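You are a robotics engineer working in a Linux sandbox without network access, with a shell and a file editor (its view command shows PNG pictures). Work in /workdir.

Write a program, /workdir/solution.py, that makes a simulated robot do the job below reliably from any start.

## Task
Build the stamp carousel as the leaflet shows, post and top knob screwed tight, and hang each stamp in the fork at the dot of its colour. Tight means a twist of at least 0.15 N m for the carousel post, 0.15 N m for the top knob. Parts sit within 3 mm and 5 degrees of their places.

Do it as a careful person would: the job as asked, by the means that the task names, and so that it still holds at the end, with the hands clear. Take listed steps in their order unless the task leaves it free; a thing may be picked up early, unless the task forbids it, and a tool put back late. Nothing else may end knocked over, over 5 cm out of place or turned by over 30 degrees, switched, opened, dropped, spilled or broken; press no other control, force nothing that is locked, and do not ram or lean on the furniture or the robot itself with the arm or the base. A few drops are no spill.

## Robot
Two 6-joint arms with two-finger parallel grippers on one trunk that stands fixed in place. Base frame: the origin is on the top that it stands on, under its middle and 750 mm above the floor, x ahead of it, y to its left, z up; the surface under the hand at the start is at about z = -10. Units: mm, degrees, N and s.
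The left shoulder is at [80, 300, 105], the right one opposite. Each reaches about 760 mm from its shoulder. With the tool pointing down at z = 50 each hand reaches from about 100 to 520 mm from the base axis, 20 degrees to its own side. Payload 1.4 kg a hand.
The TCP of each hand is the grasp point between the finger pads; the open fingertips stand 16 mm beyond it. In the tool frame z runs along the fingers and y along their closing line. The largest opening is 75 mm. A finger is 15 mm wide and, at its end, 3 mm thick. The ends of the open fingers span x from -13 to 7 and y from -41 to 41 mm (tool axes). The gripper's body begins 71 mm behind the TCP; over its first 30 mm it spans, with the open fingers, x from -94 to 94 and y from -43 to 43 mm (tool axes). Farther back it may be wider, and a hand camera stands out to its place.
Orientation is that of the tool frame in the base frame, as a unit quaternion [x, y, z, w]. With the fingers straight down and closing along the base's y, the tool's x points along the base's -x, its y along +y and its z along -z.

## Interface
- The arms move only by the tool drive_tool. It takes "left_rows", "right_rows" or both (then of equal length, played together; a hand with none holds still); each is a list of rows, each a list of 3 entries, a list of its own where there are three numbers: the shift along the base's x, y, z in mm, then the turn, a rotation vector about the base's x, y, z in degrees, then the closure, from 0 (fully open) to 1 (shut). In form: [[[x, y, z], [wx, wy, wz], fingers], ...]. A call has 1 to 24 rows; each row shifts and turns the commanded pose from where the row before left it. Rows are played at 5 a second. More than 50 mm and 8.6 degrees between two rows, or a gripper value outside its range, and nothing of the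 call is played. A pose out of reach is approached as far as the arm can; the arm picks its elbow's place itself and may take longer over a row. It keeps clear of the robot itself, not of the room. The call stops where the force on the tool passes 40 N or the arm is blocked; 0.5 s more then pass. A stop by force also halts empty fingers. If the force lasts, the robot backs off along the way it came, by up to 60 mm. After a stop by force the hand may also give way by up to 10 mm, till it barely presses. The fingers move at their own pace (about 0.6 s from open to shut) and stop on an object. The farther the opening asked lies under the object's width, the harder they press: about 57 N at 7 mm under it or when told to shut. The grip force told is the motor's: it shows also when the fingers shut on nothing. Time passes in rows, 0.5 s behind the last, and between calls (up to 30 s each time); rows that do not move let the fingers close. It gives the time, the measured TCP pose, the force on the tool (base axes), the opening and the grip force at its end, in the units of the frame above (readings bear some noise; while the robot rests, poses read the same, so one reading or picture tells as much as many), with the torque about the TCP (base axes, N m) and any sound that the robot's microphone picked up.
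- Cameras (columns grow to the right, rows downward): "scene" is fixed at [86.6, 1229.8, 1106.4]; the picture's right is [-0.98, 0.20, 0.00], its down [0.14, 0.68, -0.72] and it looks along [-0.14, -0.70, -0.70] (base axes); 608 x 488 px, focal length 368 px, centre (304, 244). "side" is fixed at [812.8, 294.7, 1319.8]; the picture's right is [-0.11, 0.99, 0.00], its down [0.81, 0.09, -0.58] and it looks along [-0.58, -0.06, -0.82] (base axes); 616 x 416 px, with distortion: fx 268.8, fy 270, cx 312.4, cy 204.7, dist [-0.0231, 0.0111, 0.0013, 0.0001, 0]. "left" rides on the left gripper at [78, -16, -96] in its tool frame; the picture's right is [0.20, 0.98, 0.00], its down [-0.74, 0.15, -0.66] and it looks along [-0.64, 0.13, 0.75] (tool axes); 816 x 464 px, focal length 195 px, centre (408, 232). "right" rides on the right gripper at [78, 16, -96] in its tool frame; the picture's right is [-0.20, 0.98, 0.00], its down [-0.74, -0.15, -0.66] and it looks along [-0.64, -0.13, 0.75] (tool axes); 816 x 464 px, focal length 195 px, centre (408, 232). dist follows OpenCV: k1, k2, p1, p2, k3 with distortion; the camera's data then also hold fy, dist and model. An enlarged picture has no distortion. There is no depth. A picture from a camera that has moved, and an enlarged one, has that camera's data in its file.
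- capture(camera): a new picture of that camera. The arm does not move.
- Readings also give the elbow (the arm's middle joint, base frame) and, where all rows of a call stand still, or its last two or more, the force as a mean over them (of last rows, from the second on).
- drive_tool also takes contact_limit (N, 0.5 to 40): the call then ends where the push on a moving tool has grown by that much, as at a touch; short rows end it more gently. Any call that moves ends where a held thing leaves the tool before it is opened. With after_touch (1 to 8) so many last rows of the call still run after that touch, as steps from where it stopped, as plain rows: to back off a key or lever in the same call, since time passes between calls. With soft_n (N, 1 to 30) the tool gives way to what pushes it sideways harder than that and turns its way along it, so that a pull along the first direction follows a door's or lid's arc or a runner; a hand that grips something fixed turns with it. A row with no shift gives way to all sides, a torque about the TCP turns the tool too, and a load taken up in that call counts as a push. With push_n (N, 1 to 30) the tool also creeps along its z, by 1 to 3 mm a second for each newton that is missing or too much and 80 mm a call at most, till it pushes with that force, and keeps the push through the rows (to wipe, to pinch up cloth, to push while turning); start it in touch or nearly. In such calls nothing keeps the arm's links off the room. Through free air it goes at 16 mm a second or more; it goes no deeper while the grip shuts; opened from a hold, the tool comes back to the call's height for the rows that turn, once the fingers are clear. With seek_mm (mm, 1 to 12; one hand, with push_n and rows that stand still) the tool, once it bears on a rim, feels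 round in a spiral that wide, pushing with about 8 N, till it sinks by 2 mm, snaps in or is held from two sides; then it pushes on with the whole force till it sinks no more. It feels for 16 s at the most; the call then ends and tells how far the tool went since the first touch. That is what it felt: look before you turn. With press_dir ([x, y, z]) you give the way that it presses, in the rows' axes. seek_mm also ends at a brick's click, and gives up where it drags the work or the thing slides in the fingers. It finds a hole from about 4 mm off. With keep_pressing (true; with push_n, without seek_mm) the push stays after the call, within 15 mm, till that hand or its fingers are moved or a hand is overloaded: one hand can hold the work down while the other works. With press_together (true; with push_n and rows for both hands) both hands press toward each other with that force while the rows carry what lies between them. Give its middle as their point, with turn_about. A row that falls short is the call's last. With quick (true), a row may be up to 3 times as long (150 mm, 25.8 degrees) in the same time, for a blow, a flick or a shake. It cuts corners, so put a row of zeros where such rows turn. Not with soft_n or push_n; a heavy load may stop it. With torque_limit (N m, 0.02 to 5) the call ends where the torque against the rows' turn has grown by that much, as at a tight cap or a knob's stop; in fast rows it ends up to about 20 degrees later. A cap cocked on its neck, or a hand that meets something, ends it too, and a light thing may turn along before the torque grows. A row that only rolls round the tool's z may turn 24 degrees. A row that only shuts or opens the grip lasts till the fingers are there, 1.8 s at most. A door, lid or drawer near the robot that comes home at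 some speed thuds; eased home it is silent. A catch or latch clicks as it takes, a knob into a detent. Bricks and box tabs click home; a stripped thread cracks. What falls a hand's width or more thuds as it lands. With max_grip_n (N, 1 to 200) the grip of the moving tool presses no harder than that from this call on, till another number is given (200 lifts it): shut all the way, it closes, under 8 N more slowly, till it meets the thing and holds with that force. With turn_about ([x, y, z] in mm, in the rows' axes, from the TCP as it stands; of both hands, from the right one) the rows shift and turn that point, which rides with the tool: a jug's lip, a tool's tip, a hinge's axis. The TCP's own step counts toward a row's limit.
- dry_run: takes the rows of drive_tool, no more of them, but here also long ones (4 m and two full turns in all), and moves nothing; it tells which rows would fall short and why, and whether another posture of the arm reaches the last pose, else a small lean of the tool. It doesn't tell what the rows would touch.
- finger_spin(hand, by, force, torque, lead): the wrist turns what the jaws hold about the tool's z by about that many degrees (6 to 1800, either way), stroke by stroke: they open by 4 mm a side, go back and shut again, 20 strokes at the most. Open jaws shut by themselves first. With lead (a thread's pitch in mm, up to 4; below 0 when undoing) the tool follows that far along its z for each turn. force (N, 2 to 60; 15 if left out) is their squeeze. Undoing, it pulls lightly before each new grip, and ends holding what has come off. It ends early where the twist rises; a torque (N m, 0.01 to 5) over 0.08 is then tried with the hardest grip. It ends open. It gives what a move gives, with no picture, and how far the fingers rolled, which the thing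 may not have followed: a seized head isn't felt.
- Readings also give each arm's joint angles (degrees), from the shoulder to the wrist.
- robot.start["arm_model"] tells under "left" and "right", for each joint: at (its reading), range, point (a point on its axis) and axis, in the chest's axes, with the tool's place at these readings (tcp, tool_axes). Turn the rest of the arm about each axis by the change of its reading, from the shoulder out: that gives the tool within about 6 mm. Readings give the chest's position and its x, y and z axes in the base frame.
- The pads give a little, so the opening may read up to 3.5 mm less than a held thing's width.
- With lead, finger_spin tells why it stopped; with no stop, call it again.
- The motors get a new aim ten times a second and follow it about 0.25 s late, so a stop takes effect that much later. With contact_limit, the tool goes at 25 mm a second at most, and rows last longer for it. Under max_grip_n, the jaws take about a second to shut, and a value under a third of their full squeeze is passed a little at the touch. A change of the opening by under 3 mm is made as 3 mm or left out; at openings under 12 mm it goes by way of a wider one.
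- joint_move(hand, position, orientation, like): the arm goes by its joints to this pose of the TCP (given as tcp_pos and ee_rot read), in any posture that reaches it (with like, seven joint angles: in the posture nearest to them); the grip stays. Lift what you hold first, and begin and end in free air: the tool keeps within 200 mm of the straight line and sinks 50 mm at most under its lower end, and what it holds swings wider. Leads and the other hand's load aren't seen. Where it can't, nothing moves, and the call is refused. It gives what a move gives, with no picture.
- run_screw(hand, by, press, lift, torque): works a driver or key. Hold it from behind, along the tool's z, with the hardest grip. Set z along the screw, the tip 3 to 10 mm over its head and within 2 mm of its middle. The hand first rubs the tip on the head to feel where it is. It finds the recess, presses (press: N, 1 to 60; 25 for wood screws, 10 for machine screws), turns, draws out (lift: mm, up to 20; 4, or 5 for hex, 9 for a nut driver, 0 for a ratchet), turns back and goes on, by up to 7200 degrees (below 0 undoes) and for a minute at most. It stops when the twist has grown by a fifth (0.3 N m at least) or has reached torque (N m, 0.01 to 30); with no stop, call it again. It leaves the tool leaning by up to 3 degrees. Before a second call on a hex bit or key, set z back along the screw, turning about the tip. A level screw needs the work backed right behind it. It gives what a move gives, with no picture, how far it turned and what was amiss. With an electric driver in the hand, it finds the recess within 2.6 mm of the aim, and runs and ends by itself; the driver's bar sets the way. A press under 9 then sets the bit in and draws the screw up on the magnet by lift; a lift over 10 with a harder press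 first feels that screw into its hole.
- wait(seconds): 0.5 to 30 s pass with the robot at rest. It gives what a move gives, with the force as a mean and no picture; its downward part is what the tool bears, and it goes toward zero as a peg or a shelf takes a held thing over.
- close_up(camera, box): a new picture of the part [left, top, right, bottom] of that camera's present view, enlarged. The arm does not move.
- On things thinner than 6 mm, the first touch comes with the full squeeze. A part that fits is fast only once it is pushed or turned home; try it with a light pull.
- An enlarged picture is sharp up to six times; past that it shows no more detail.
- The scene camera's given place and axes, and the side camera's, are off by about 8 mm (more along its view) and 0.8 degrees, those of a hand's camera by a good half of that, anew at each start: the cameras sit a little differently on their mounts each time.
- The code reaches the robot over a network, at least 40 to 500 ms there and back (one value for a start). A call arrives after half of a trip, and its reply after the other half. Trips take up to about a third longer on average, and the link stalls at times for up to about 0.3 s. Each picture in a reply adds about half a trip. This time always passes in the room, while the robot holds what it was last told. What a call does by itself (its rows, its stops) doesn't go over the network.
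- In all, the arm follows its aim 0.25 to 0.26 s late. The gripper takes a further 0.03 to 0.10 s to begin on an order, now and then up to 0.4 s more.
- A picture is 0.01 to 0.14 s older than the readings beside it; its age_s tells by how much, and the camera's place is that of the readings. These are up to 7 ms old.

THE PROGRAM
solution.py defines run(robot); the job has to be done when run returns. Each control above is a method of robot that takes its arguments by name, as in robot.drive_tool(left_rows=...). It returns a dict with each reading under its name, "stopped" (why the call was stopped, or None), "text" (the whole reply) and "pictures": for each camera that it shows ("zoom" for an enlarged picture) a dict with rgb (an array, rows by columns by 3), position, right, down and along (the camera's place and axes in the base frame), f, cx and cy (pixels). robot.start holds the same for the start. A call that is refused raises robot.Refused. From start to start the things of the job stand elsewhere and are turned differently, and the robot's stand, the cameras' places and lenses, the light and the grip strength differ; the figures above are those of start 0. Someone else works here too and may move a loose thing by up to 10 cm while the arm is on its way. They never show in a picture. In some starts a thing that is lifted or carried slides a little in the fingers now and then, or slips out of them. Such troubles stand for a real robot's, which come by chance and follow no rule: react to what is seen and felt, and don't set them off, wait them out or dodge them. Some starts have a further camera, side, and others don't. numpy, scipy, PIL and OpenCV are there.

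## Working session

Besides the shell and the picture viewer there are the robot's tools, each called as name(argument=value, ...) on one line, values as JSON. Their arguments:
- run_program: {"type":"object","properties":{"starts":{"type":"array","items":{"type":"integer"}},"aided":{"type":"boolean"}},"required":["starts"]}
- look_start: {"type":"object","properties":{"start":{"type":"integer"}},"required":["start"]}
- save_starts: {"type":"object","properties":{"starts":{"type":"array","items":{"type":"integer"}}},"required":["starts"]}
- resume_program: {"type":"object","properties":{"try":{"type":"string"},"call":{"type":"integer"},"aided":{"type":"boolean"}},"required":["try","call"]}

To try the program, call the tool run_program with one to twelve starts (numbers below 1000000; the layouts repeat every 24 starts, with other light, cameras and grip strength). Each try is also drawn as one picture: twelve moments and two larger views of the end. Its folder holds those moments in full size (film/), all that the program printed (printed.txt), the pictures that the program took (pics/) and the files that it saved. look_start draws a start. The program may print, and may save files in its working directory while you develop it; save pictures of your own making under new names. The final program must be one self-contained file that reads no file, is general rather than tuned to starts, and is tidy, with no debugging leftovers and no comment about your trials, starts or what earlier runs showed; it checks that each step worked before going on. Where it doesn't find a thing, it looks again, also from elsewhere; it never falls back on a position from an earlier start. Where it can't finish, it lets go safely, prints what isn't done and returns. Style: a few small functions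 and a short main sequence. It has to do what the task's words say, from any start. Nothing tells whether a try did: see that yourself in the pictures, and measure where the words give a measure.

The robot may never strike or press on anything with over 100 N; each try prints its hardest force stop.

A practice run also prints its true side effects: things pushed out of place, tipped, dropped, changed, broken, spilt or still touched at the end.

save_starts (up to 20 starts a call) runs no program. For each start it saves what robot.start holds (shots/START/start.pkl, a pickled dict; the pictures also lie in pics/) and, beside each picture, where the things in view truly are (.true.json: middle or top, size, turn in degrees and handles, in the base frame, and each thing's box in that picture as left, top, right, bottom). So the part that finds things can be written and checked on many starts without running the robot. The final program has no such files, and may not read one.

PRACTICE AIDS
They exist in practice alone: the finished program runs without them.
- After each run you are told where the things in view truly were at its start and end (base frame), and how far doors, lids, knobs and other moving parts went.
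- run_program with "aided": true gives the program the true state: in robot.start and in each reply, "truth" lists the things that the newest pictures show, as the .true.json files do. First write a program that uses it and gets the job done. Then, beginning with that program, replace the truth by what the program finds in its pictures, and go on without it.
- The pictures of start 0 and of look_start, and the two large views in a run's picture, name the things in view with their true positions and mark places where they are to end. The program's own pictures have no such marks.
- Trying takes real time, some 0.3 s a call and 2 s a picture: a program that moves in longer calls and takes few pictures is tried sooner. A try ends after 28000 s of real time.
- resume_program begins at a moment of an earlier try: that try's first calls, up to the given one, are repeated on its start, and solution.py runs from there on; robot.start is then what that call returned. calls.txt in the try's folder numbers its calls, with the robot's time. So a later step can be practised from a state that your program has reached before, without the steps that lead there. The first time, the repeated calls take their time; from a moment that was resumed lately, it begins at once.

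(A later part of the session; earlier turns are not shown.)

```bash
cd /workdir && cat src/10_geom.py src/15_kin.py src/20_arm.py src/25_parts.py
```

```text
"""Builds the stamp carousel and hangs the stamps, guided by the hand cameras.

Poses are 4x4 matrices in a frame like the base frame, but with the desk top at z = 0.
A part's own frame has its origin in the middle of its underside and z along its axis.
Lengths are in mm and angles in degrees.
"""
import copy
from collections import Counter
from contextlib import suppress
from functools import cached_property
from itertools import islice
from operator import itemgetter

import cv2
import numpy as np
from scipy import ndimage
from scipy.optimize import least_squares
from scipy.spatial.transform import Rotation

EX, EY, EZ = AXES = np.eye(3)


class Trouble(Exception):
    """A step did not work out."""


class NoWay(Trouble):
    """A move was not begun, since it could not be planned."""


# ---------------------------------------------------------------- geometry

def norm(v):
    return np.sqrt(np.einsum("...i,...i", v, v))


def unit(v):
    return v / (norm(v)[..., None] + 1e-12)


def pose(position=(0, 0, 0), turn=(0, 0, 0)):
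    """Poses from positions and rotation vectors."""
    position, turn = np.broadcast_arrays(position, turn)
    matrices = Rotation.from_rotvec(np.radians(turn).reshape(-1, 3)).as_matrix()
    T = np.zeros(turn.shape[:-1] + (4, 4))
    T[..., :3, :3], T[..., :3, 3], T[..., 3, 3] = matrices.reshape(turn.shape + (3,)), position, 1
    return T


def turned(axis, angle, position=(0, 0, 0)):
    return pose(position, np.multiply.outer(angle, axis))


def lifted(T, height):
    return pose(np.multiply.outer(height, EZ)) @ T


def inv(T):
    return np.linalg.inv(T)


def apply(T, points):
    return np.asarray(points) @ T[:3, :3].T + T[:3, 3]


def nudged(T, twist):
    """T shifted by twist[:3] and turned about its own origin by twist[3:]."""
    out = pose(turn=twist[..., 3:]) @ T
    out[..., :3, 3] = T[..., :3, 3] + twist[..., :3]
    return out


def twist_between(A, B):
    turn = Rotation.from_matrix((B @ inv(A))[..., :3, :3]).as_rotvec(degrees=True)
    return np.concatenate([B[..., :3, 3] - A[..., :3, 3], turn], -1)


def aligned(T, axis=EZ):
    """T with its z turned onto an axis the short way."""
    cross = np.cross(T[:3, 2], axis)
    angle = np.degrees(np.arctan2(norm(cross), T[:3, 2] @ axis))
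    return nudged(T, np.r_[0, 0, 0, angle * unit(cross + 1e-9 * T[:3, 0])])


def lean(T):
    return np.degrees(np.arccos(np.clip(T[..., 2, 2], -1, 1)))


def heading(angle):
    a = np.radians(angle)
    return np.stack([np.cos(a), np.sin(a), 0 * a], -1)


def bearing(v):
    return np.degrees(np.arctan2(v[..., 1], v[..., 0]))


def wrap(angle):
    return (angle + 180) % 360 - 180


def grid(*axes):
    return np.stack(np.meshgrid(*axes, indexing="ij"), -1).reshape(-1, len(axes)).astype(float)


def segments(corners, step):
    """Points along a polyline, with its direction at each."""
    corners = np.asarray(corners, float)
    points, along = [], []
    for a, b in zip(corners, corners[1:]):
        n = max(1, int(norm(b - a) / step))
        points.append(a + np.outer((np.arange(n) + .5) / n, b - a))
        along.append(np.tile(unit(b - a), (n, 1)))
    return np.vstack(points), np.vstack(along)


def circle(centre, radius, step):
    angles = np.linspace(0, 360, max(12, int(6.3 * radius / step)), endpoint=False)
    return centre + radius * heading(angles), heading(angles + 90)


def joined(edges):
    return tuple(np.vstack(column) for column in zip(*edges))


# ---------------------------------------------------------------- kinematics

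JOINTS = [((0, 0, 0), EZ), ((20, 0, 0), EY), ((0, 0, 264), EY),
          ((245, 0, 60), EY), ((74, 0, 0), EZ), ((0, 0, 0), EX)]
FLANGE = pose((166.3, 0, -44), (0, 90, 0))
LOWEST = np.array([-140, -80, -58, -85, -85, -116])
HIGHEST = np.array([140, 110, 82, 86, 85, 116])
MASSES = [(0, (0, 0, 0)), (1.3, (0, 0, 132)), (1, (122, 0, 30)),
          (.45, (74, 0, 0)), (.9, (56, 0, 0)), (.2, (86, 0, -44))]


def links(q):
    """The poses of the six links and of the tool, from the shoulder's mount."""
    T, frames = np.eye(4), []
    for angle, (offset, axis) in zip(np.moveaxis(q, -1, 0), JOINTS):
        T = T @ turned(axis, angle, offset)
        frames.append(T)
    return frames + [T @ FLANGE]


def joints(T):
    """The angles that give a tool pose; the elbow comes out straight where it is too far."""
    W = T @ inv(FLANGE)
    wrist = W[..., :3, 3]
    swing = bearing(wrist)
    R = turned(EZ, -swing) @ W
    pitch = np.arctan2(-R[..., 2, 0], R[..., 0, 0])
    yaw = np.arcsin(np.clip(R[..., 1, 0], -1, 1))
    roll = np.arctan2(-R[..., 1, 2], R[..., 1, 1])
    out = norm(wrist[..., :2]) - 20 - 74 * np.cos(pitch)
    up = wrist[..., 2] + 74 * np.sin(pitch)
    upper, fore = 264, np.hypot(245, 60)
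    bend = np.arccos(np.clip((out ** 2 + up ** 2 - upper ** 2 - fore ** 2) / (2 * upper * fore), -1, 1))
    shoulder = np.arctan2(out, up) - np.arctan2(fore * np.sin(bend), upper + fore * np.cos(bend))
    elbow = bend - np.arctan2(245, 60)
    angles = np.radians(swing), shoulder, elbow, pitch - shoulder - elbow, yaw, roll
    return np.degrees(np.stack(angles, -1))


def slack(q):
    return np.minimum(q - LOWEST, HIGHEST - q).min(-1)


def torques(frames, point, force, carried_by=6):
    """The joints' torques (N m) under a force at a point."""
    moments = [(np.cross(point - T[..., :3, 3], force) * (T[..., :3, :3] @ axis)).sum(-1)
               for T, (_, axis) in zip(frames, JOINTS)]
    return np.stack(moments, -1) / 1000 * (np.arange(6) < carried_by)


def weight(q):
    frames = links(q)
    return sum(torques(frames, frames[i][..., :3, :] @ (*centre, 1), -9.81 * mass * EZ, i + 1)
               for i, (mass, centre) in enumerate(MASSES) if mass)


# ---------------------------------------------------------------- arms

# An arm's calibration, by rows: joint offsets, sag per N m, play, mount twist, camera twist.
USUAL = np.array([[0, 0, 0, -1, 0, 0], [0, .04, .06, .22, .85, 0], [.15, 0, 0, .1, .15, .3],
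                  [0, 0, 5, 0, -.8, 0], [0, 0, 0, 0, 0, 0]])
SPREAD = np.array([[.7, .7, .7, 2.5, 2.5, 2.5], [0, .04, .08, .3, .5, 0], [.07, .03, .03, .07, .1, .2],
                   [3, 3, 6, .5, .5, .1], [4, 4, 4, .5, .5, .5]])
CAMERAS = {"left": pose((77.9, -16.6, -96.8), (-34.32, -27.94, 74.72)),
           "right": pose((78.7, 17.3, -96.9), (-29.5, -36.24, 96.83))}
STIFFNESS = np.radians([80, 80, 80, 10, 10, 10])
ROCKING = np.outer(np.r_[np.repeat(1.9 * (-.9) ** np.arange(11), 2), 0, 0], (-1, -1, 1, -1, 1, -1))
WIDE_OPEN = 75


class Arm:
    """Moves an arm by its true joint angles, q, making up for its errors and its friction."""

    def __init__(self, robot, name):
        self.robot, self.name = robot, name
        self.nominal_mount = pose((60, 300 if name == "left" else -300, 105))
        self.calibration, self.play, self.load = USUAL.copy(), np.zeros(6), None
        self.bias, self.balance = np.zeros(6), np.ones(3)
        self.motors = self.aim = self.reading(robot.start)
        self.gap = self.opening = robot.start[name + "_finger_gap"]
        self.command, self.ready, self.twist = None, False, 0
        self.berth, self.haven, self.shunned = self.q, self.tool, []

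    @property
    def mount(self):
        return nudged(self.nominal_mount, self.calibration[3])

    @property
    def camera(self):
        return nudged(CAMERAS[self.name], self.calibration[4])

    @property
    def q(self):
        return self.motors + self.error(self.motors, self.play)

    @property
    def tool(self):
        return self.tool_at(self.motors, self.play)

    def error(self, motors, play):
        offset, sag, backlash = self.calibration[:3]
        return offset + sag * weight(motors) - backlash * play

    def tool_at(self, motors, play):
        return self.mount @ links(motors + self.error(motors, play))[-1]

    def solve(self, T):
        return joints(inv(self.mount) @ T)

    def slack(self, q):
        return slack(q - self.calibration[0])

    def lead(self, q, sense):
        """How far each motor's aim must lead for the joint to move up (sense 1) or down (-1)."""
        frames = links(q)
        load = torques(frames, frames[-1][..., :3, 3], -(self.load.newtons if self.load else 0) * EZ)
        band = [.4, .31, .34, .6, .7, .75] + abs(weight(q) + load) * [0, .115, .125, .65, .72, 0]
        return sense * band + self.bias - (.03 * weight(q) + load) / STIFFNESS

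    def reading(self, reply):
        turn = Rotation.from_quat(reply[self.name + "_ee_rot"]).as_rotvec(degrees=True)
        return joints(inv(self.nominal_mount) @ pose(reply[self.name + "_tcp_pos"], turn))

    def take(self, reply):
        motors = self.reading(reply)
        self.play = np.clip(self.play + 4 * np.sign(self.aim - motors) * abs(motors - self.motors), -1, 1)
        self.motors, self.gap = motors, reply[self.name + "_finger_gap"]
        self.twist = reply[self.name + "_wrist_torque"][2]
        if self.load:
            self.load.T = self.tool @ self.load.in_hand

    def reset_aim(self):
        """Makes the commanded pose known again by setting it to where the arm is."""
        self.aim = np.clip(self.motors, LOWEST - 1, HIGHEST + 1)
        T = self.command = self.nominal_mount @ links(self.aim)[-1]
        like = self.robot.wait(seconds=.5)[self.name + "_joint angles"]
        with suppress(self.robot.Refused):
            self.take(self.robot.joint_move(hand=self.name, position=T[:3, 3].tolist(), like=like,
                                            orientation=Rotation.from_matrix(T[:3, :3]).as_quat().tolist()))

    def row(self, aim):
        """The row that leads to an aim, rounded as the robot rounds it so that no error adds up."""
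        step = twist_between(self.command, self.nominal_mount @ links(aim)[-1])
        shift, turn = step[:3].round(1), step[3:].round(2)
        self.aim, self.command = aim, nudged(self.command, np.r_[shift, turn])
        return [shift.tolist(), turn.tolist(), float(np.clip(1 - self.opening / WIDE_OPEN, 0, 1))]

    def drive(self, aims, **options):
        """Plays motor aims, one to a row."""
        if self.command is None:
            self.reset_aim()
        for first in range(0, len(aims), 24):
            rows = [self.row(aim) for aim in aims[first:first + 24]]
            reply = self.robot.drive_tool(**{self.name + "_rows": rows}, **options)
            self.take(reply)
            if reply["stopped"] or "out of reach" in reply["text"]:
                self.aim, self.command = self.motors, None
                raise Trouble(reply["stopped"] or "out of reach")

    def paced(self, aims, pace):
        """Evenly spaced aims along a chain of them, then a short rest."""
        aims = resampled(np.vstack([self.aim, aims]), 8 * len(aims))
        T = links(aims)[-1]
        steps = twist_between(T[:-1], T[1:])
        way = np.r_[0, np.cumsum(np.maximum(norm(steps[:, :3]) / 45, norm(steps[:, 3:]) / 8) + 1e-6)]
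        return np.vstack([resampled(aims, int(way[-1] / pace) + 1, way)[1:]] + 4 * [aims[-1]])

    def aims(self, q, sense):
        if self.slack(q).min() < -6:
            raise Trouble("out of reach")
        return np.clip(q - self.error(q, sense) + self.lead(q, sense), LOWEST - 1.8, HIGHEST + 1.8)

    def follow(self, path, pace=1., **options):
        sense = np.zeros((len(path) + 1, 6))
        for i, step in enumerate(np.diff(np.vstack([self.q, path]), axis=0)):
            sense[i + 1] = np.clip(sense[i] + step / .15, -1, 1)
        self.drive(self.paced(self.aims(path, sense[1:]), pace), **options)

    def through(self, poses, pace=.25, **options):
        self.follow(self.solve(poses), pace, **options)

    def line(self, goal, pace=.25):
        self.through(nudged(self.tool, np.outer(np.linspace(0, 1, 13)[1:], twist_between(self.tool, goal))), pace)

    def rock(self, goal):
        """Eases the tool onto a nearby pose with small fading swings, which cancel the friction."""
        self.drive(self.aims(self.solve(goal), ROCKING), quick=True)
        self.play = np.zeros(6)

    def settle(self, goal, tolerance=1.5):
        """Brings the tool to a pose in free air."""
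        if norm(twist_between(self.tool, goal)) > 6:
            self.line(goal)
        misses = []
        while not misses or misses[-1] > tolerance + (len(misses) / 5) ** 2:
            if len(misses) > 2 and min(misses[-3:]) > 8:
                raise Trouble("the hand is blocked")
            self.rock(goal)
            self.bias += (self.aim - self.motors - self.lead(self.q, 0)).clip(-1, 1) / (2.2 + len(misses))
            misses.append(norm(twist_between(self.tool, goal)))

    def grip(self, opening, force=200):
        self.opening = opening
        self.drive(3 * [self.aim], max_grip_n=force)

    def pinches(self, part):
        return -4 < self.gap - part.width < 2


def resampled(path, steps, way=None):
    way = np.arange(len(path)) if way is None else way
    return np.stack([np.interp(np.linspace(0, way[-1], steps + 1), way, column) for column in path.T], -1)


# ---------------------------------------------------------------- shapes

# The dots, anticlockwise round the wheel, as they look where its grey is 130.
COLOURS = {"red": (140, 43, 39), "blue": (40, 57, 116), "green": (42, 92, 54), "yellow": (175, 137, 34),
           "purple": (88, 51, 107), "white": (185, 180, 166), "orange": (170, 81, 35), "black": (40, 38, 37)}
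BOARD = 8
PROPPED = pose(turn=20 * heading(np.arange(42, 139, 24)))


class Body:
    """A solid with a pose T. Subclasses give its bounds, edges and distance."""
    T, rgb, leeway, give = None, None, 1, 0

    def hides(self, points, eye):
        start = apply(inv(self.T), points)
        ray = apply(inv(self.T), eye) - start + 1e-9
        walls = (self.bounds[:, None] - start) / ray
        near, far = walls.min(0).max(1).clip(0), walls.max(0).min(1).clip(max=1)
        crossing = far > near
        depths = np.linspace(near[crossing], far[crossing], 40)
        crossing[crossing] = self.holds(start[crossing] + depths[..., None] * ray[crossing]).any(0)
        return crossing

    def holds(self, points):
        return self.distance(points) < -.15

    def room(self, places):
        return self.distance(apply(inv(self.T), places))


class Box(Body):
    def __init__(self, low, high, T=None):
        self.bounds, self.T = np.array([low, high], float), T

    def distance(self, points):
        beyond = np.maximum(self.bounds[0] - points, points - self.bounds[1])
        return norm(beyond.clip(0)) + beyond.max(-1).clip(max=0)

    def edges(self, eye, step):
        corners = grid(*self.bounds.T)
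        return [segments(corners[[i, i | bit]], step) for i in range(8) for bit in (1, 2, 4) if not i & bit]


class Board(Box):
    """A flat top, which the fingertips may come nearer to than to other things."""
    leeway = 4

    def __init__(self, width, length, T=None):
        super().__init__((-width / 2, -length / 2, -900), (width / 2, length / 2, 0), T)

    def edges(self, eye, step):
        return [segments(grid(*self.bounds.T)[[1, 3, 7, 5, 1]], step)]

    def beside(self, places):
        """How far places lie outside its outline; below zero within it."""
        return self.room(places - 400 * EZ)


class Leaflet(Box):
    """A card on a light stand, which a finger may brush. Its z points out of the print."""
    give = 6

    def __init__(self, T):
        super().__init__((-210, 0, -400), (210, 297, 0), T)

    edges = Board.edges


class Balls(Body):
    def __init__(self, centres, radii):
        self.centres, self.radii, self.T = centres, radii, np.eye(4)
        self.bounds = np.array([centres.min(0) - radii.max(), centres.max(0) + radii.max()])

    def distance(self, points):
        return np.min([norm(points - centre) - r for centre, r in zip(self.centres, self.radii)], 0)


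class Group(Body):
    """Parts that move as one with the first of them."""

    def __init__(self, parts):
        self.first, self.bounds = parts[0], parts[0].bounds
        self.places = {part: inv(self.T) @ part.T for part in parts}

    @property
    def T(self):
        return self.first.T

    @T.setter
    def T(self, T):
        for part, place in self.places.items():
            part.T = T @ place

    def hides(self, points, eye):
        return np.any([part.hides(points, eye) for part in self.places], 0)

    def edges(self, eye, step):
        return [(apply(place, points), along @ place[:3, :3].T) for part, place in self.places.items()
                for points, along in part.edges(apply(inv(place), eye), step)]


class Part(Body):
    """A turned part: a profile of (radius, height), where it is pinched, and the tilts it may rest at."""

    def __init__(self, name, profile, bore=0, pinch=0, newtons=.2, rgb=None, rests=()):
        self.name, self.profile, self.bore, self.pinch = name, np.array(profile, float), bore, pinch
        self.rgb, self.rests = rgb, turned(EX, [0, *rests])
        self.radius, self.height = self.profile.max(0)
        self.width = 2 * np.interp(pinch, *self.profile.T[::-1])
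        self.bounds = np.array([[-self.radius, -self.radius, 0], [self.radius, self.radius, self.height]])
        self.bands = [(a, b) for a, b in zip(self.profile, self.profile[1:]) if b[1] - a[1] > 3]
        self.newtons, self.in_hand, self.lost_at, self.mounted, self.done = newtons, None, None, False, False

    @property
    def middle(self):
        return apply(self.T, self.height / 2 * EZ)

    def lose(self):
        if self.T is not None:
            self.T, self.lost_at, self.mounted, self.done = None, self.middle * (1, 1, 0), False, False

    @cached_property
    def outline(self):
        return np.unique(joined(Part.edges(self, 99 * EX, 20) + self.edges(99 * EX, 20))[0], axis=0)

    @cached_property
    def core(self):
        """Points that show the part's colour from any side."""
        heights = np.linspace(self.profile[0, 1], self.height, 12)[1:-1]
        radii = .7 * np.interp(heights, *self.profile.T[::-1])
        return np.vstack([z * EZ + r * heading(np.arange(0, 360, 600 / r)) for z, r in zip(heights, radii)])

    def distance(self, points):
        out, up = norm(points[..., :2]), points[..., 2]
        beyond = [(out - max(a[0], b[0]), np.maximum(a[1] - up, up - b[1])) for a, b in self.bands]
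        return np.min([np.hypot(r.clip(0), z.clip(0)) + np.maximum(r, z).clip(max=0) for r, z in beyond], 0)

    def holds(self, points):
        out, up = norm(points[..., :2]), points[..., 2]
        wall = np.minimum(*(np.interp(up + d, *self.profile.T[::-1], 0, 0) for d in (-.15, .15)))
        return (out < wall - .15) & (out >= 1.04 * self.bore)

    def edges(self, eye, step):
        rims = [p for p in self.profile if p[0]] + [(self.bore, z) for z in (0, self.height) if self.bore]
        found = [circle(z * EZ, r, step) for r, z in rims]
        for (r0, z0), (r1, z1) in self.bands:
            facing = (r0 + (r1 - r0) * (eye[2] - z0) / (z1 - z0)) / (norm(eye[:2]) + 1e-9)
            if r1 and abs(facing) < 1:
                for side in heading(bearing(eye) + np.degrees(np.arccos(facing)) * np.array([-1, 1])):
                    found.append(segments([r0 * side + z0 * EZ, r1 * side + z1 * EZ], step))
        return found


class Stamp(Part):
    CHIN, block = 45.5, Box((-20, -10, 3), (20, 10, 17.2))

    def __init__(self, colour):
        handle = [(7.35, 17.2), (4.5, 22), (4.5, self.CHIN), (11.5, self.CHIN), (11.5, 57.6), (0, 60)]
        super().__init__(colour + " stamp", handle, pinch=54.5, rgb=COLOURS[colour], rests=(78, 88, 97))
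        self.colour, self.radius, self.rests = colour, 23, np.vstack([self.rests, turned(EY, [102]), PROPPED])
        self.bounds[:, 0], self.head = (-20, 20), Part(self.name, handle[3:], rgb=self.rgb)

    def distance(self, points):
        return np.minimum(super().distance(points), self.block.distance(points))

    def holds(self, points):
        return super().holds(points) | self.block.holds(points)

    def edges(self, eye, step):
        return super().edges(eye, step) + self.block.edges(eye, step)


class Wheel(Part):
    """Fork k points along 45 k degrees; COLOURS lists the dots in that order."""
    PLATE, DOT_RING, SLOT_END, SLOT_HALF = 4, 43, 62.8, 5.28

    def __init__(self):
        super().__init__("wheel", [(89.3, 0), (89.3, 4), (13.95, 4), (13.95, 18.85)], bore=4.2, pinch=13, newtons=2.3)

    def holds(self, points):
        across = heading((bearing(points) + 22.5) % 45 - 22.5) * norm(points[..., :2])[..., None]
        return super().holds(points) & ((across[..., 0] < self.SLOT_END) | (abs(across[..., 1]) > self.SLOT_HALF))

    def edges(self, eye, step):
        found = [circle(self.height * EZ, r, step) for r in (self.bore, self.width / 2)]
        rim = self.radius * heading(np.linspace(6, 39, 5))
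        slot = np.array([(self.SLOT_END, self.SLOT_HALF, 0), (82.5, self.SLOT_HALF, 0)])
        points, along = joined([circle(self.DOT_RING * EX, 7.9, step), segments(rim - self.PLATE * EZ, step),
                                segments(np.vstack([slot[::-1] * (1, -1, 1), slot, rim]), step)])
        return found + [(apply(T, points + self.PLATE * EZ), apply(T, along)) for T in turned(EZ, 45 * np.arange(8))]


def make_parts():
    post = [(13.1, 0), (13.1, 14), (8, 17), (8, 52), (4, 52), (4, 91.9), (2.9, 91.9), (2.9, 100.5), (2, 101.3)]
    knob = [(8.9, 0), (8.9, 12), (15.3, 12), (15, 22.2), (0, 25)]
    parts = [Part("foot", [(60, .3), (60, 12), (3, 16), (3, 26.9), (2.1, 27.8)]),
             Part("post", post, pinch=38, newtons=1.3, rgb=(92, 90, 85), rests=(91, 97)),
             Part("collar", [(12, 0), (12, 11)], bore=4.3, pinch=7.5, rgb=(95, 74, 27), rests=(32, 90)),
             Wheel(),
             Part("spacer", [(11, 0), (11, 9.4)], bore=4.3, pinch=7, rgb=(180, 174, 163), rests=(32, 90)),
             Part("knob", knob, pinch=17, rgb=(45, 44, 44), rests=(25, 62, 90, 170)),
             *map(Stamp, COLOURS)]
    return {part.name: part for part in parts}
```

```bash
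cd /workdir && cat src/30_view.py src/35_calib.py src/40_plan.py
```

```text
# ---------------------------------------------------------------- pictures

# Cuts through a finger, in the tool's frame: z, back x, front x, thickness.
FINGER = np.array([(16, -5.7, 5.7, 2.8), (-10.8, -30, 5.8, 7.6), (-22, -42, 6, 12.1), (-64, -94, 7, 31)])


def hand_blocks(gap):
    """Convex point sets that cover the hand as its own camera sees it."""
    blocks = [grid((-100, 7), (-50, 50), (-67, -120))]
    for side in (-1, 1):
        cuts = [grid((back - m, front + m), side * (gap / 2 + np.array([-m, thick + m])), [z + m])
                for (z, back, front, thick), m in zip(FINGER, (.6, .8, 1.2, 2.5))]
        blocks += [np.vstack(pair) for pair in zip(cuts, cuts[1:])]
    return blocks


def sample(image, uv):
    """The image's values at pixel positions; zero outside it."""
    flat = np.clip(uv, -9, 3e4).reshape(-1, 2).astype(np.float32)
    out = cv2.remap(image, np.resize(flat, (len(flat) // 512 + 1, 512, 2)), None, cv2.INTER_LINEAR)
    return out.reshape((-1,) + image.shape[2:])[:len(flat)].reshape(uv.shape[:-1] + image.shape[2:])


def likeness(colours, rgb):
    """How well colours match a given one, from 0 to 1, allowing for shade."""
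    mix = np.float32([(1 / 3, 1, 0), (1 / 3, -1, 1), (1 / 3, 0, -1)])
    wanted = np.log(np.float32(rgb) + 12) @ mix
    allowed = np.float32([.45, *.1 + .25 * abs(wanted[1:])])
    return np.exp(-norm((np.log(colours + 12) @ mix - wanted) / allowed) ** 2 / 2)


class View:
    """A new picture from a hand's camera, enlarged to a span in mm round a point if one is given."""

    def __init__(self, arm, point=None, span=None):
        if point is None:
            picture = arm.robot.capture(camera=arm.name)["pictures"][arm.name]
        else:
            picture = arm.robot.close_up(camera=arm.name, box=self.box(arm, point, span))["pictures"]["zoom"]
        self.f, self.centre = picture["f"], np.array([picture["cx"], picture["cy"]]) - .5
        self.arm, self.state, self.gap = arm, (arm.motors, arm.play), arm.gap
        self.image = cv2.GaussianBlur(np.float32(picture["rgb"] * arm.balance), (0, 0), 1.0)
        self.locate()

    @staticmethod
    def box(arm, point, span):
        whole = arm.robot.start["pictures"][arm.name]
        size, v = np.array(whole["rgb"].shape[1::-1]), apply(inv(arm.tool @ arm.camera), point)
        depth = max(v[2], 1)
        half = size / 2 * np.clip(whole["f"] * span * norm(v) / depth ** 2 / size[1], 1 / 6, 1)
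        middle = np.clip(whole["f"] * v[:2] / depth + (whole["cx"], whole["cy"]), half, size - half)
        return np.r_[middle - half, middle + half].round().astype(int).tolist()

    def locate(self):
        """Places the camera by the arm's present calibration, and masks the hand."""
        self.tool = self.arm.tool_at(*self.state)
        self.T = self.tool @ self.arm.camera
        self.eye = self.T[:3, 3]
        self.free = np.pad(np.full(np.array(self.image.shape[:2]) - 6, 2, np.uint8), 3)
        for block in hand_blocks(self.gap):
            outline = self.project(apply(self.tool, block)).clip(-3e4, 3e4).astype(np.int32)
            cv2.fillConvexPoly(self.free, cv2.convexHull(outline), 1)

    def project(self, points):
        v = (points - self.eye) @ self.T[:3, :3]
        return self.centre + self.f * v[..., :2] / np.maximum(v[..., 2:], .01)

    def scale(self, point):
        """Pixels to the millimetre at a point."""
        return self.f / max((point - self.eye) @ self.T[:3, 2], 30)

    def open_at(self, points, uv):
        """Whether the hand leaves points in sight at the given pixels."""
        points, eye = apply(inv(self.tool), points), apply(inv(self.tool), self.eye)
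        exits = points + (eye - points) * (5 - points[..., :1]) / (eye[0] - points[..., :1] + 1e-9)
        between = (np.maximum(abs(points), abs(exits))[..., 1] < self.gap / 2 + 1) & (exits[..., 2] > -60)
        return sample(self.free, uv) > ((points[..., 0] < 8) & ~between)

    def shows(self, points, bodies=()):
        shown = self.open_at(points, self.project(points))
        for body in bodies:
            shown[shown] = ~body.hides(points[shown], self.eye)
        return shown

    def edges(self, body, others=()):
        """The points of a body's edges that should be in sight, with their directions."""
        step = max(6 / self.scale(body.T[:3, 3]), norm(body.bounds[1] - body.bounds[0]) / 120)
        points, along = joined(body.edges(apply(inv(body.T), self.eye), step))
        points, along = apply(body.T, points), along @ body.T[:3, :3].T
        shown = self.shows(points, {body, *others})
        return points[shown], along[shown]

    def trace(self, points, along):
        """Where edge points fall in the picture, and their normals there."""
        uv = self.project(points)
        return uv, unit(self.project(points + .1 * along) - uv)[:, ::-1] * [1, -1]

    def contrast(self, body, shifts, blur, others=()):
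        """For each shift of a body, how well its edges stand out within blur (mm)."""
        points, along = (column[::len(column) // 120 + 1] for column in self.edges(body, others))
        across = self.trace(points, along)[1] * max(1.5, blur * self.scale(body.T[:3, 3]))
        uv = self.project(points + shifts[:, None])
        a, b = sample(self.image, uv + across), sample(self.image, uv - across)
        free = self.open_at(points, uv + across) & self.open_at(points, uv - across)
        step = (a - b) / ((a + b).mean(-1, keepdims=True) / 2 + 25) * free[..., None]
        step /= np.hypot(norm(step), .25)[..., None]
        return np.sqrt((step[:, 1:] * step[:, :-1]).sum(-1).clip(0)).sum(1) / (len(points) + 8)

    def tint(self, body, shifts):
        """For each shift of a body, how much of it shows its own colour."""
        if body.rgb is None:
            return 0
        points = apply(body.T, body.core)
        uv = self.project(points + shifts[:, None])
        return (likeness(sample(self.image, uv), body.rgb) * self.open_at(points, uv)).mean(1)

    def match(self, points, along, origin, reach):
        """Seeks each point's edge within reach (pixels) along its normal.

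        Gives the offsets, how clear each edge is, and how the offsets answer to a twist about origin."""
        uv, normal = self.trace(points, along)
        k = np.arange(-reach - 1, reach + 1.01, .5)
        line, aside = uv[:, None] + k[:, None] * normal[:, None], normal[:, None, ::-1] * [1, -1]
        colour = sum(sample(self.image, line + a * aside) for a in (-2, 0, 2)) / 3
        slope = norm(colour[:, 2:] - colour[:, :-2]) / (colour.mean((1, 2))[:, None] + 25)
        a, b, c = slope[:, :-2], slope[:, 1:-1], slope[:, 2:]
        merit = b * (b >= a) * (b >= c) * np.exp(-(k[2:-2] / reach) ** 2) * self.open_at(points[:, None], line[:, 2:-2])
        best = np.arange(len(uv)), merit.argmax(1)
        a, b, c = a[best], b[best], c[best]
        offset = k[2:-2][best[1]] + .5 * np.clip(.5 * (a - c) / (a - 2 * b + c - 1e-9), -1, 1)
        pull = 10 * np.stack([((self.project(points + .1 * axis) - uv) * normal).sum(1) for axis in AXES], 1)
        return (offset, np.clip(b / .03, 0, 1) ** 2 * (merit[best] > 0),
                np.c_[pull, np.radians(np.cross(points - origin, pull))])


def robust_step(matches, sofar, prior):
    """The twist that best meets the matched edges, and their information on it."""
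    offset, clear, slope, noise = (np.concatenate(column) for column in zip(*matches))
    step = np.zeros(6)
    for widen in (3, 2, 1.5, 1, 1):
        trust = clear / noise ** 2 / (1 + ((offset - slope @ step) / (widen * noise)) ** 2) / 6
        information = slope.T * trust @ slope
        step = np.linalg.solve(information + prior, slope.T @ (trust * offset) - prior @ sofar)
    met = (abs(offset - slope @ step) < 1.5 * noise) * clear
    return step, information, met.sum() / (len(met) + 8)


def fit(body, views, spread, others=(), reach=3., frame=np.eye(4)):
    """Moves a body onto its edges in the views; spread is the doubt in its pose along the frame's axes.

    Gives the share of the edges that were met, and the information on the pose."""
    start, axes = body.T, np.kron(np.eye(2), frame[:3, :3]) / spread
    for mm in np.r_[np.geomspace(reach, .5, 5), .5]:
        origin, matches = body.T[:3, 3], []
        for view in views:
            pixels = np.clip(mm * view.scale(origin), 2, 30)
            points, along = view.edges(body, others)
            matches.append((*view.match(points, along, origin, pixels), np.full(len(points), pixels / 4)))
        step, information, share = robust_step(matches, twist_between(start, body.T), axes @ axes.T)
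        body.T = nudged(body.T, step)
    return share, information


def search(body, views, poses, radius, step, others=(), heights=(0,), axes=AXES, disagree=0):
    """Puts the body at the one of the poses, shifted within radius, where it stands out best. Gives that score.

    The views may disagree on the shift by some steps."""
    span = step * np.arange(-(radius // step), radius // step + 1)
    shifts, scores = grid(span, span, heights) @ axes, []
    for body.T in poses:
        seen = [view.contrast(body, shifts, .6 * step, others) + view.tint(body, shifts) / 2 for view in views]
        seen = np.reshape(seen, (len(views), len(span), len(span), -1))
        for _ in range(disagree):
            seen = .05 * seen + .95 * ndimage.maximum_filter(seen, (1, 3, 3, 1))
        scores.append(seen.mean(0).ravel())
    which, shift = np.unravel_index(np.argmax(scores), np.shape(scores))
    body.T = pose(shifts[shift]) @ poses[which]
    return np.max(scores)


def track(body, view, stages, spread, others=(), frame=np.eye(4), heights=(0,)):
    """Fits a body, searching ever wider sets of poses till it fits well. Gives the share of its edges met."""
    best = -1, body.T
    for poses, radius in stages:
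        search(body, [view], poses, radius, max(1.3, radius / 7), others, heights, frame[:3, :3].T)
        share = fit(body, [view], spread, others, 2.5, frame)[0]
        if share > best[0] + .06:
            best = share, body.T
        if share > .6:
            break
    share, body.T = best
    return share


# ---------------------------------------------------------------- calibration

class Fingers(Box):
    """The outline of the open fingers, which ties the camera to the tool."""

    def __init__(self, view):
        super().__init__((-25, -50, -22), (6, 50, 16), view.tool)
        self.outline = np.array([(-24.3, .3, -5), (-5.7, 0, 16), (5.7, 0, 16), (5.7, 2.8, 16),
                                 (5.75, 7.6, -10.8), (5.9, 12.1, -22)]) + view.gap / 2 * EY

    def holds(self, points):
        return np.zeros(points.shape[:-1], bool)

    def edges(self, eye, step):
        return [segments(self.outline * (1, side, 1), step) for side in (-1, 1)]


class Sighting:
    """A fitted pose as the camera saw it, with weights for how sure each direction is."""

    def __init__(self, view, body, information, floor):
        self.body, self.state, self.seen = body, view.state, inv(view.T) @ body.T
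        into_camera = np.kron(np.eye(2), view.T[:3, :3].T)
        doubt = into_camera @ inv(information + 1e-6 * np.eye(6)) @ into_camera.T
        self.weights = inv(np.linalg.cholesky(doubt + np.diag(np.repeat(floor, 3) ** 2)))

    def misfit(self, expected):
        return self.weights @ twist_between(self.seen, expected)


def calibrate(arm, fingers, sightings, loose):
    """Finds the arm's errors, and the places of the loose landmarks, that explain the sightings."""
    states = [np.array(column) for column in zip(*(s.state for s in sightings))]
    starts = [body.T for body in loose]

    def misfits(x):
        arm.calibration = USUAL + SPREAD * x[:30].reshape(5, 6)
        for body, start, (dx, dy, turn) in zip(loose, starts, x[30:].reshape(-1, 3)):
            body.T = nudged(start, np.array([dx, dy, 0, 0, 0, turn * isinstance(body, Wheel)]))
        from_cameras = inv(arm.tool_at(*states) @ arm.camera) if sightings else []
        misses = [s.misfit(T @ s.body.T) for s, T in zip(sightings, from_cameras)]
        return np.concatenate([x[:30], x[30:] / 50, fingers.misfit(inv(arm.camera)),
                               *(miss / (1 + miss @ miss / 15) ** .35 for miss in misses)])

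    guess = np.r_[((arm.calibration - USUAL) / (SPREAD + 1e-9)).ravel(), np.zeros(3 * len(loose))]
    misfits(least_squares(misfits, guess + 1e-3, ftol=1e-3, max_nfev=25, x_scale=1e3).x)


def sight_fingers(arm):
    view = View(arm, apply(arm.tool, (0, 0, 2)), 62)
    view.free[3:-3, 3:-3] = 2
    fingers = Fingers(view)
    search(fingers, [view], [view.tool], 10, 1.2, heights=np.arange(-12, 13, 2))
    share, information = fit(fingers, [view], (5, 5, 5, .5, .5, .5), reach=1.5)
    return Sighting(view, fingers, information * (share > .4), (.1, .05))


def warmth(rgb):
    return (rgb[..., 0] - rgb[..., 2]) / (rgb[..., 0] + rgb[..., 2] + 30)


def spot_wheel(wheel, view, places):
    """Puts the wheel at the place where its ring of dots shows best. Gives a score up to 1."""
    places = places[view.shows(places) | view.shows(places + 30 * EX) | view.shows(places + 30 * EY)]
    if not len(places):
        return 0
    rings = [view.project(places[:, None] + Wheel.PLATE * EZ + r * heading(9 * np.arange(40))) for r in (43, 56)]
    ratio = np.log((sample(view.image, rings[0]) + 12) / (sample(view.image, rings[1]) + 12))
    scores = sum(np.roll((1 - norm(ratio - np.log((np.float32(rgb) + 12) / 142))).clip(0), -5 * k, 1)
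                 for k, rgb in enumerate(COLOURS.values())) / 8
    place, turn = np.unravel_index(scores.argmax(), scores.shape)
    wheel.T = turned(EZ, 9 * turn, places[place])
    return scores.max()


def spot_foot(foot, view, places):
    """Puts the foot at the place where a grey disc shows best on the wood. Gives a score up to 1."""
    places = places[norm(places[:, :2]) > 130]
    rings = [view.project(places[:, None] + 7 * EZ + r * heading(15 * np.arange(24))) for r in (25, 52, 72)]
    core, inner, outer = (warmth(sample(view.image, ring)) for ring in rings)
    steps = np.clip((outer - np.maximum(core, inner)) / .18, -1, 1)
    scores = (steps * (sample(view.free, rings[1]) > 1) * (sample(view.free, rings[2]) > 1)).mean(1)
    foot.T = pose(places[scores > scores.max() - .04].mean(0))
    return scores.max()


def sight_landmark(arm, whole, body, spot):
    """Finds the wheel or the foot in a whole view and measures it in an enlarged one."""
    known, level = body.T, BOARD if spot is spot_wheel else 0
    if known is None:
        places = grid(np.arange(120, 760, 5), np.arange(-330, 560, 5), [level])
    else:
        places = known[:3, 3] + grid(np.arange(-50, 51, 4), np.arange(-50, 51, 4), [0])
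    sighting = None
    if spot(body, whole, places) > .4 and whole.shows(circle(body.T[:3, 3], 55, 15)[0]).mean() > .7:
        view = View(arm, body.T[:3, 3], 2 * body.radius + 40)
        search(body, [view], [body.T], 18, 3, heights=np.arange(-20, 21, 5))
        share, information = fit(body, [view], (30, 30, 30, 6, 6, 6 if level else .01), reach=4)
        if share > .45:
            sighting = Sighting(view, body, information, (.5, .15))
            if known is None:
                known = turned(EZ, bearing(body.T[:3, 0]), (*body.T[:2, 3], level))
    body.T = known
    return sighting


# ---------------------------------------------------------------- planning

TILTS = np.array([-90, -70, -55, -40, -25, -12, 0, 8, 16, 24, 32, 40, 48, 55, 62, 70, 80, 90, 105, 120])
TURNS = np.arange(0, 360, 15)
LINK_BALLS = [(1, (0, 0, 150), 40), (1, (0, 0, 205), 40), (2, (0, 0, 0), 52), (2, (60, 0, 55), 42),
              (2, (120, 0, 60), 38), (2, (180, 0, 60), 38), (3, (0, 0, 0), 45), (3, (60, 0, 35), 45),
              (4, (0, 0, 0), 42), (5, (45, 0, 0), 40), (6, (45, 0, -118), 20)]


class Cell:
    """The robot's arms and what is known of the things round them."""

    def __init__(self, robot):
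        self.arms = [Arm(robot, "left"), Arm(robot, "right")]
        self.parts, self.handled, self.upset = make_parts(), None, False
        self.foot, self.wheel = self.parts["foot"], self.parts["wheel"]
        self.desk, self.boards, self.walls = Board(4000, 4000, np.eye(4)), [], []
        self.fixtures = [pillar([(60, 0), (60, 100)], np.eye(4)),
                         pillar([(34, 0), (34, 150), (50, 150), (50, 800)], turned(EY, -18, 85 * EZ))]
        for T in pose([(60, 300, 0), (60, -300, 0)]):
            self.fixtures += [Box((-48, -120, 0), (48, 120, 76), T), pillar([(74, 0), (74, 152), (55, 152), (55, 175)], T)]

    def bodies(self, *without):
        placed = [part for part in self.parts.values() if part.T is not None and part not in without]
        return placed + self.fixtures + self.walls + self.boards + [self.desk]

    def stack(self, *kinds):
        return [part for part in self.parts.values() if part.mounted and type(part) in kinds]

    def loose(self):
        return [part for part in self.parts.values() if not part.mounted and part.T is not None]

    def missing(self):
        return [part for part in self.parts.values() if part.T is None]

    def other(self, arm):
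        return self.arms[arm is self.arms[0]]


def pillar(profile, T):
    body = Part("pillar", profile)
    body.T = T
    return body


def hand_balls(arm, gap):
    balls = [(*arm.camera[:3, 3] + (10, 0, -11), 23)]
    balls += [(x, y, -84, 18) for x in (-78, -44, -10) for y in (-36, 0, 36)]
    balls += [(x, side * (gap / 2 + 20), -70, 13) for x in (-85, -58, -30, -5) for side in (-1, 1)]
    for z in (14.5, 9, 2, -7, -18, -33, -52):
        back, front, thick = (np.interp(-z, -FINGER[:, 0], column) for column in FINGER.T[1:])
        balls += [(x, side * (gap + thick) / 2, z, thick / 2) for side in (-1, 1)
                  for x in np.linspace(back + .7 * thick, front - thick / 2, 4)]
    return np.array(balls)


def arm_balls(arm, q, gap=None, load=None):
    """Centres and radii of balls that fill the arm, for each row of angles; finer if given a gap."""
    frames = [arm.mount @ T for T in links(q)]
    centres = np.stack([frames[link][..., :3, :] @ (*at, 1) for link, at, _ in LINK_BALLS], -2)
    radii = np.array([r for _, _, r in LINK_BALLS], float)
    balls = np.array([(-44, 0, -70, 80), (-10, 0, -15, 55)]) if gap is None else hand_balls(arm, gap)
    if load:
        balls = np.vstack([balls, np.insert(apply(load.in_hand, load.outline[::2]), 3, 1, 1)])
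    carried = np.insert(balls[:, :3], 3, 1, 1) @ frames[6][..., :3, :].swapaxes(-1, -2)
    return np.concatenate([centres, carried], -2), np.r_[radii, balls[:, 3]]


def berthed(arm, margin):
    centres, radii = arm_balls(arm, arm.berth)
    return Balls(centres, np.maximum(radii, 45) + margin)


def clearance(cell, arm, q, gap, bodies, travelling=False):
    """The least distance, up to 25 mm, from the arm to the bodies and the other arm, for each row of angles."""
    centres, radii = arm_balls(arm, q, gap, travelling and arm.load)
    room, radii = np.full(centres.shape[:-1], 25.), np.broadcast_to(radii, centres.shape[:-1])
    for body in bodies + [berthed(cell.other(arm), 20)]:
        local = apply(inv(body.T), centres)
        near = norm(local - local.clip(*body.bounds)) < radii + 25
        if near.any():
            distance = body.distance(local[near]) - radii[near]
            room[near] = np.minimum(room[near], distance if travelling else body.leeway * distance + body.give)
    return room.min(-1)


def detours(arm, goal):
    """Paths to the goal angles that rise ever higher and draw in ever more."""
    lifts = grid((0, 10, 22, 45), (0, 15, 35)) @ [(0, 0, -1, 1, 0, 0), (0, -1, 1, 0, 0, 0)]
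    for inward in (0, .5, 1):
        for first, second in sorted(((a, b) for a in lifts for b in lifts), key=lambda ab: np.abs(ab).sum()):
            up, over = np.clip([arm.q + first, goal + second], LOWEST, HIGHEST + arm.calibration[0].clip(max=0))
            corners = np.array([arm.q, up, inward * arm.berth + (1 - inward) * (up + over) / 2, over, goal])
            yield resampled(corners, 48, np.r_[0, np.cumsum(norm(np.diff(corners, axis=0)) + 1e-6)])[1:]


def travel(cell, arm, goal):
    """Takes the arm to the goal angles by the shortest detour that keeps clear."""
    best, other = (np.inf, None), cell.other(arm)
    if abs(other.q - other.berth).max() > 8 and goal is not arm.berth:
        travel(cell, other, other.berth)
    gap, bodies = max(arm.gap, arm.opening), cell.bodies(arm.load)
    ends = np.minimum(clearance(cell, arm, np.array([arm.q, goal]), gap, bodies, True) - 2, 14)
    needed = np.interp(np.arange(48), [0, 9, 38, 47], [ends[0], 14, 14, ends[1]])
    for path in detours(arm, goal):
        lack = (needed - clearance(cell, arm, path, gap, bodies, True)).max()
        if lack < best[0] - .5 or lack <= 0:
            best = lack, path
        if lack <= 0:
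            break
    if best[0] > 10:
        raise NoWay("no free way for the arm")
    arm.bias, arm.haven = arm.bias / 2, None
    arm.follow(best[1], .8 if arm.load else 1.)
    arm.haven = arm.tool


def viewpoints(cell, place):
    """Brings an arm to look down at a place, from a new side each time."""
    swing, slant, roll, skew = grid(TURNS[::2], (10, 25, 40, 55), TURNS[::3], (-35, 0, 35)).T
    back = np.maximum(150, (165 - place[2]) / np.cos(np.radians(slant)))
    tools = turned(EZ, swing, place) @ turned(EY, 180 - slant) @ lifted(turned(EZ, roll), -back) @ turned(EX, skew)
    q = np.array([arm.solve(tools) for arm in cell.arms])
    eyes = np.array([(tools @ arm.camera)[:, :3, 3] for arm in cell.arms])
    sides, screens = unit(eyes - place), [body for body in cell.bodies() if not isinstance(body, Board)]
    costs = 8 * abs(sides[..., 2] - .76) + back / 150 + abs(skew) / 100
    for arm, angles, eye, cost in zip(cell.arms, q, eyes, costs):
        cost += norm(angles - arm.q) / 200 + norm(place - arm.mount[:3, 3]) / 100
        for near in place + 15 * heading(TURNS[::6]):
            cost += 2 * np.any([body.hides(eye, near) for body in screens], 0)
        cramped = clearance(cell, arm, angles, None, cell.bodies(), True) < 14
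        cost[cramped | (arm.slack(angles) < 3) | (tools[:, 2, 2] > -.5) | (not arm.ready)] = np.inf
    for _ in range(min(12, np.isfinite(costs).sum())):
        best = np.unravel_index(costs.argmin(), costs.shape)
        with suppress(NoWay):
            travel(cell, cell.arms[best[0]], q[best])
            yield cell.arms[best[0]]
        costs += 3 * (unit(sides[..., :2]) @ unit(sides[best][:2])) ** 2
        costs[best] = np.inf


def grasp(part, tilt, turn):
    """The tool's pose in a part's frame, tilted about the closing line and turned about the part's axis."""
    cos, sin = np.cos(np.radians(tilt)), abs(np.sin(np.radians(tilt)))
    overlap = 6 - 2 * sin ** 2
    height = part.pinch - 6 + overlap * cos + 5.7 * sin
    return turned(EZ, turn) @ lifted(turned(EY, 180 - tilt), height) @ lifted(np.eye(4), overlap - 16)


def backed(hold, part):
    """A grasp drawn back till the fingers are clear of the part."""
    beyond = (part.height - part.pinch) * hold[..., 2, 2] ** 2 + 14 * hold[..., 2, 0] ** 2
    return hold @ lifted(np.eye(4), -22 - beyond)


def grasp_costs(cell, part, way, shape=None):
    """How awkward each arm, tilt and turn of the grasp is for a part that rests at way[0] and moves along way."""
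    grasps, ghost = grasp(part, TILTS[:, None], TURNS), copy.copy(part)
    for top in cell.bodies():
        if isinstance(top, (Board, Leaflet)):
            way = pose(top.T[:3, 2] * max(0, -top.room(apply(way[0], part.outline)).min())) @ way
    tools = np.array([T @ grasps for T in way] + [way[0] @ backed(grasps, part)])
    costs, ghost.T = [], way[0]
    for arm in cell.arms:
        q = arm.solve(tools)
        spare, room = arm.slack(q).min(0), np.zeros(grasps.shape[:2])
        usable = (spare > 0) & (np.ptp(q[..., 5], axis=0) < 90) & (tools[0, ..., 2, 2] < -.3) & arm.ready
        if usable.any():
            room[usable] = np.minimum(
                clearance(cell, arm, q[[0, -1]][:, usable], part.width + 12, cell.bodies(part) + [shape or ghost]).min(0),
                clearance(cell, arm, q[:-1, usable], part.width, cell.bodies(part)).min(0))
        strain = (TILTS[:, None] / 25) ** 2 + (q[0, ..., 4] / 40) ** 2 + (q[0, ..., 5] / 120) ** 2
        strain = strain + sum(8 * np.exp(-(norm(q[0] - angles) / 35) ** 2) for angles in arm.shunned)
        costs.append(np.where(room > 1.5, strain + 25 / room.clip(1) + 12 / (spare.clip(0) + 1.5), np.inf))
    return np.array(costs)


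def clockwise_room(usable):
    """For each grasp, the degrees that it can turn on clockwise."""
    ahead = np.cumprod([np.roll(usable, k, -1) for k in range(len(TURNS))], 0)
    return (ahead.sum(0) - 1) * TURNS[1]


def pairings(taking, leaving):
    """The costs of carrying a part, by the spin about its axis that it is left with, arm, tilt and turn."""
    return np.array([taking + np.roll(leaving, -spin, -1) for spin in range(len(TURNS))])


def cheapest(cell, *options):
    """Of options, each the costs of pairings and a pose, the cheapest: its pose as spun, arm, tilt and turn."""
    options = [option for option in options if option[0].min() < np.inf]
    if not options:
        raise NoWay("no grasp within reach")
    costs, T = min(options, key=lambda option: option[0].min())
    spin, arm, tilt, turn = np.unravel_index(costs.argmin(), costs.shape)
    return T @ turned(EZ, TURNS[spin]), cell.arms[arm], TILTS[tilt], TURNS[turn]


def lifting(T):
    return [T, lifted(T, 28)]


def open_room(cell, places, part):
    """How far places on the desk are from all that stands or hangs near them, but for one part."""
    things = [body for body in cell.bodies(part) if not isinstance(body, Board)]
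    return np.min([body.room(places + z * EZ) for z in (5, 45, 80) for body in things], 0)


def free_spots(cell, part, radius):
    """Level places in the open, well apart from each other; the handiest for a part first."""
    places, foot = grid(np.arange(90, 600, 15), np.arange(-520, 560, 15), [0]), cell.foot.T[:3, 3]
    outside, *rims = (board.beside(places) for board in [cell.desk] + cell.boards)
    places[:, 2] = BOARD * (np.min(rims, 0) < 0)
    room = open_room(cell, places, part)
    cramped = np.min([norm(places - foot)] + [norm((places - arm.mount[:3, 3])[:, :2]) for arm in cell.arms], 0) < 170
    costs = norm(places - foot) + norm(places - part.middle) / 2 - 3 * room.clip(max=radius + 60) + 300 * cramped
    costs[np.min([room - 16, *np.abs(rims) - 6, -outside - 70], 0) < radius] = np.inf
    while np.isfinite(costs.min()):
        place = places[costs.argmin()]
        costs[norm(places - place) < 55] = np.inf
        yield pose(place)


def laid(part, T, spot):
    """A part's pose when it is turned like T and rests with its middle over a spot."""
    lowest = apply(T, part.outline)[:, 2].min()
    return spot @ pose(-np.r_[apply(T, part.height / 2 * EZ)[:2], lowest]) @ T
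```

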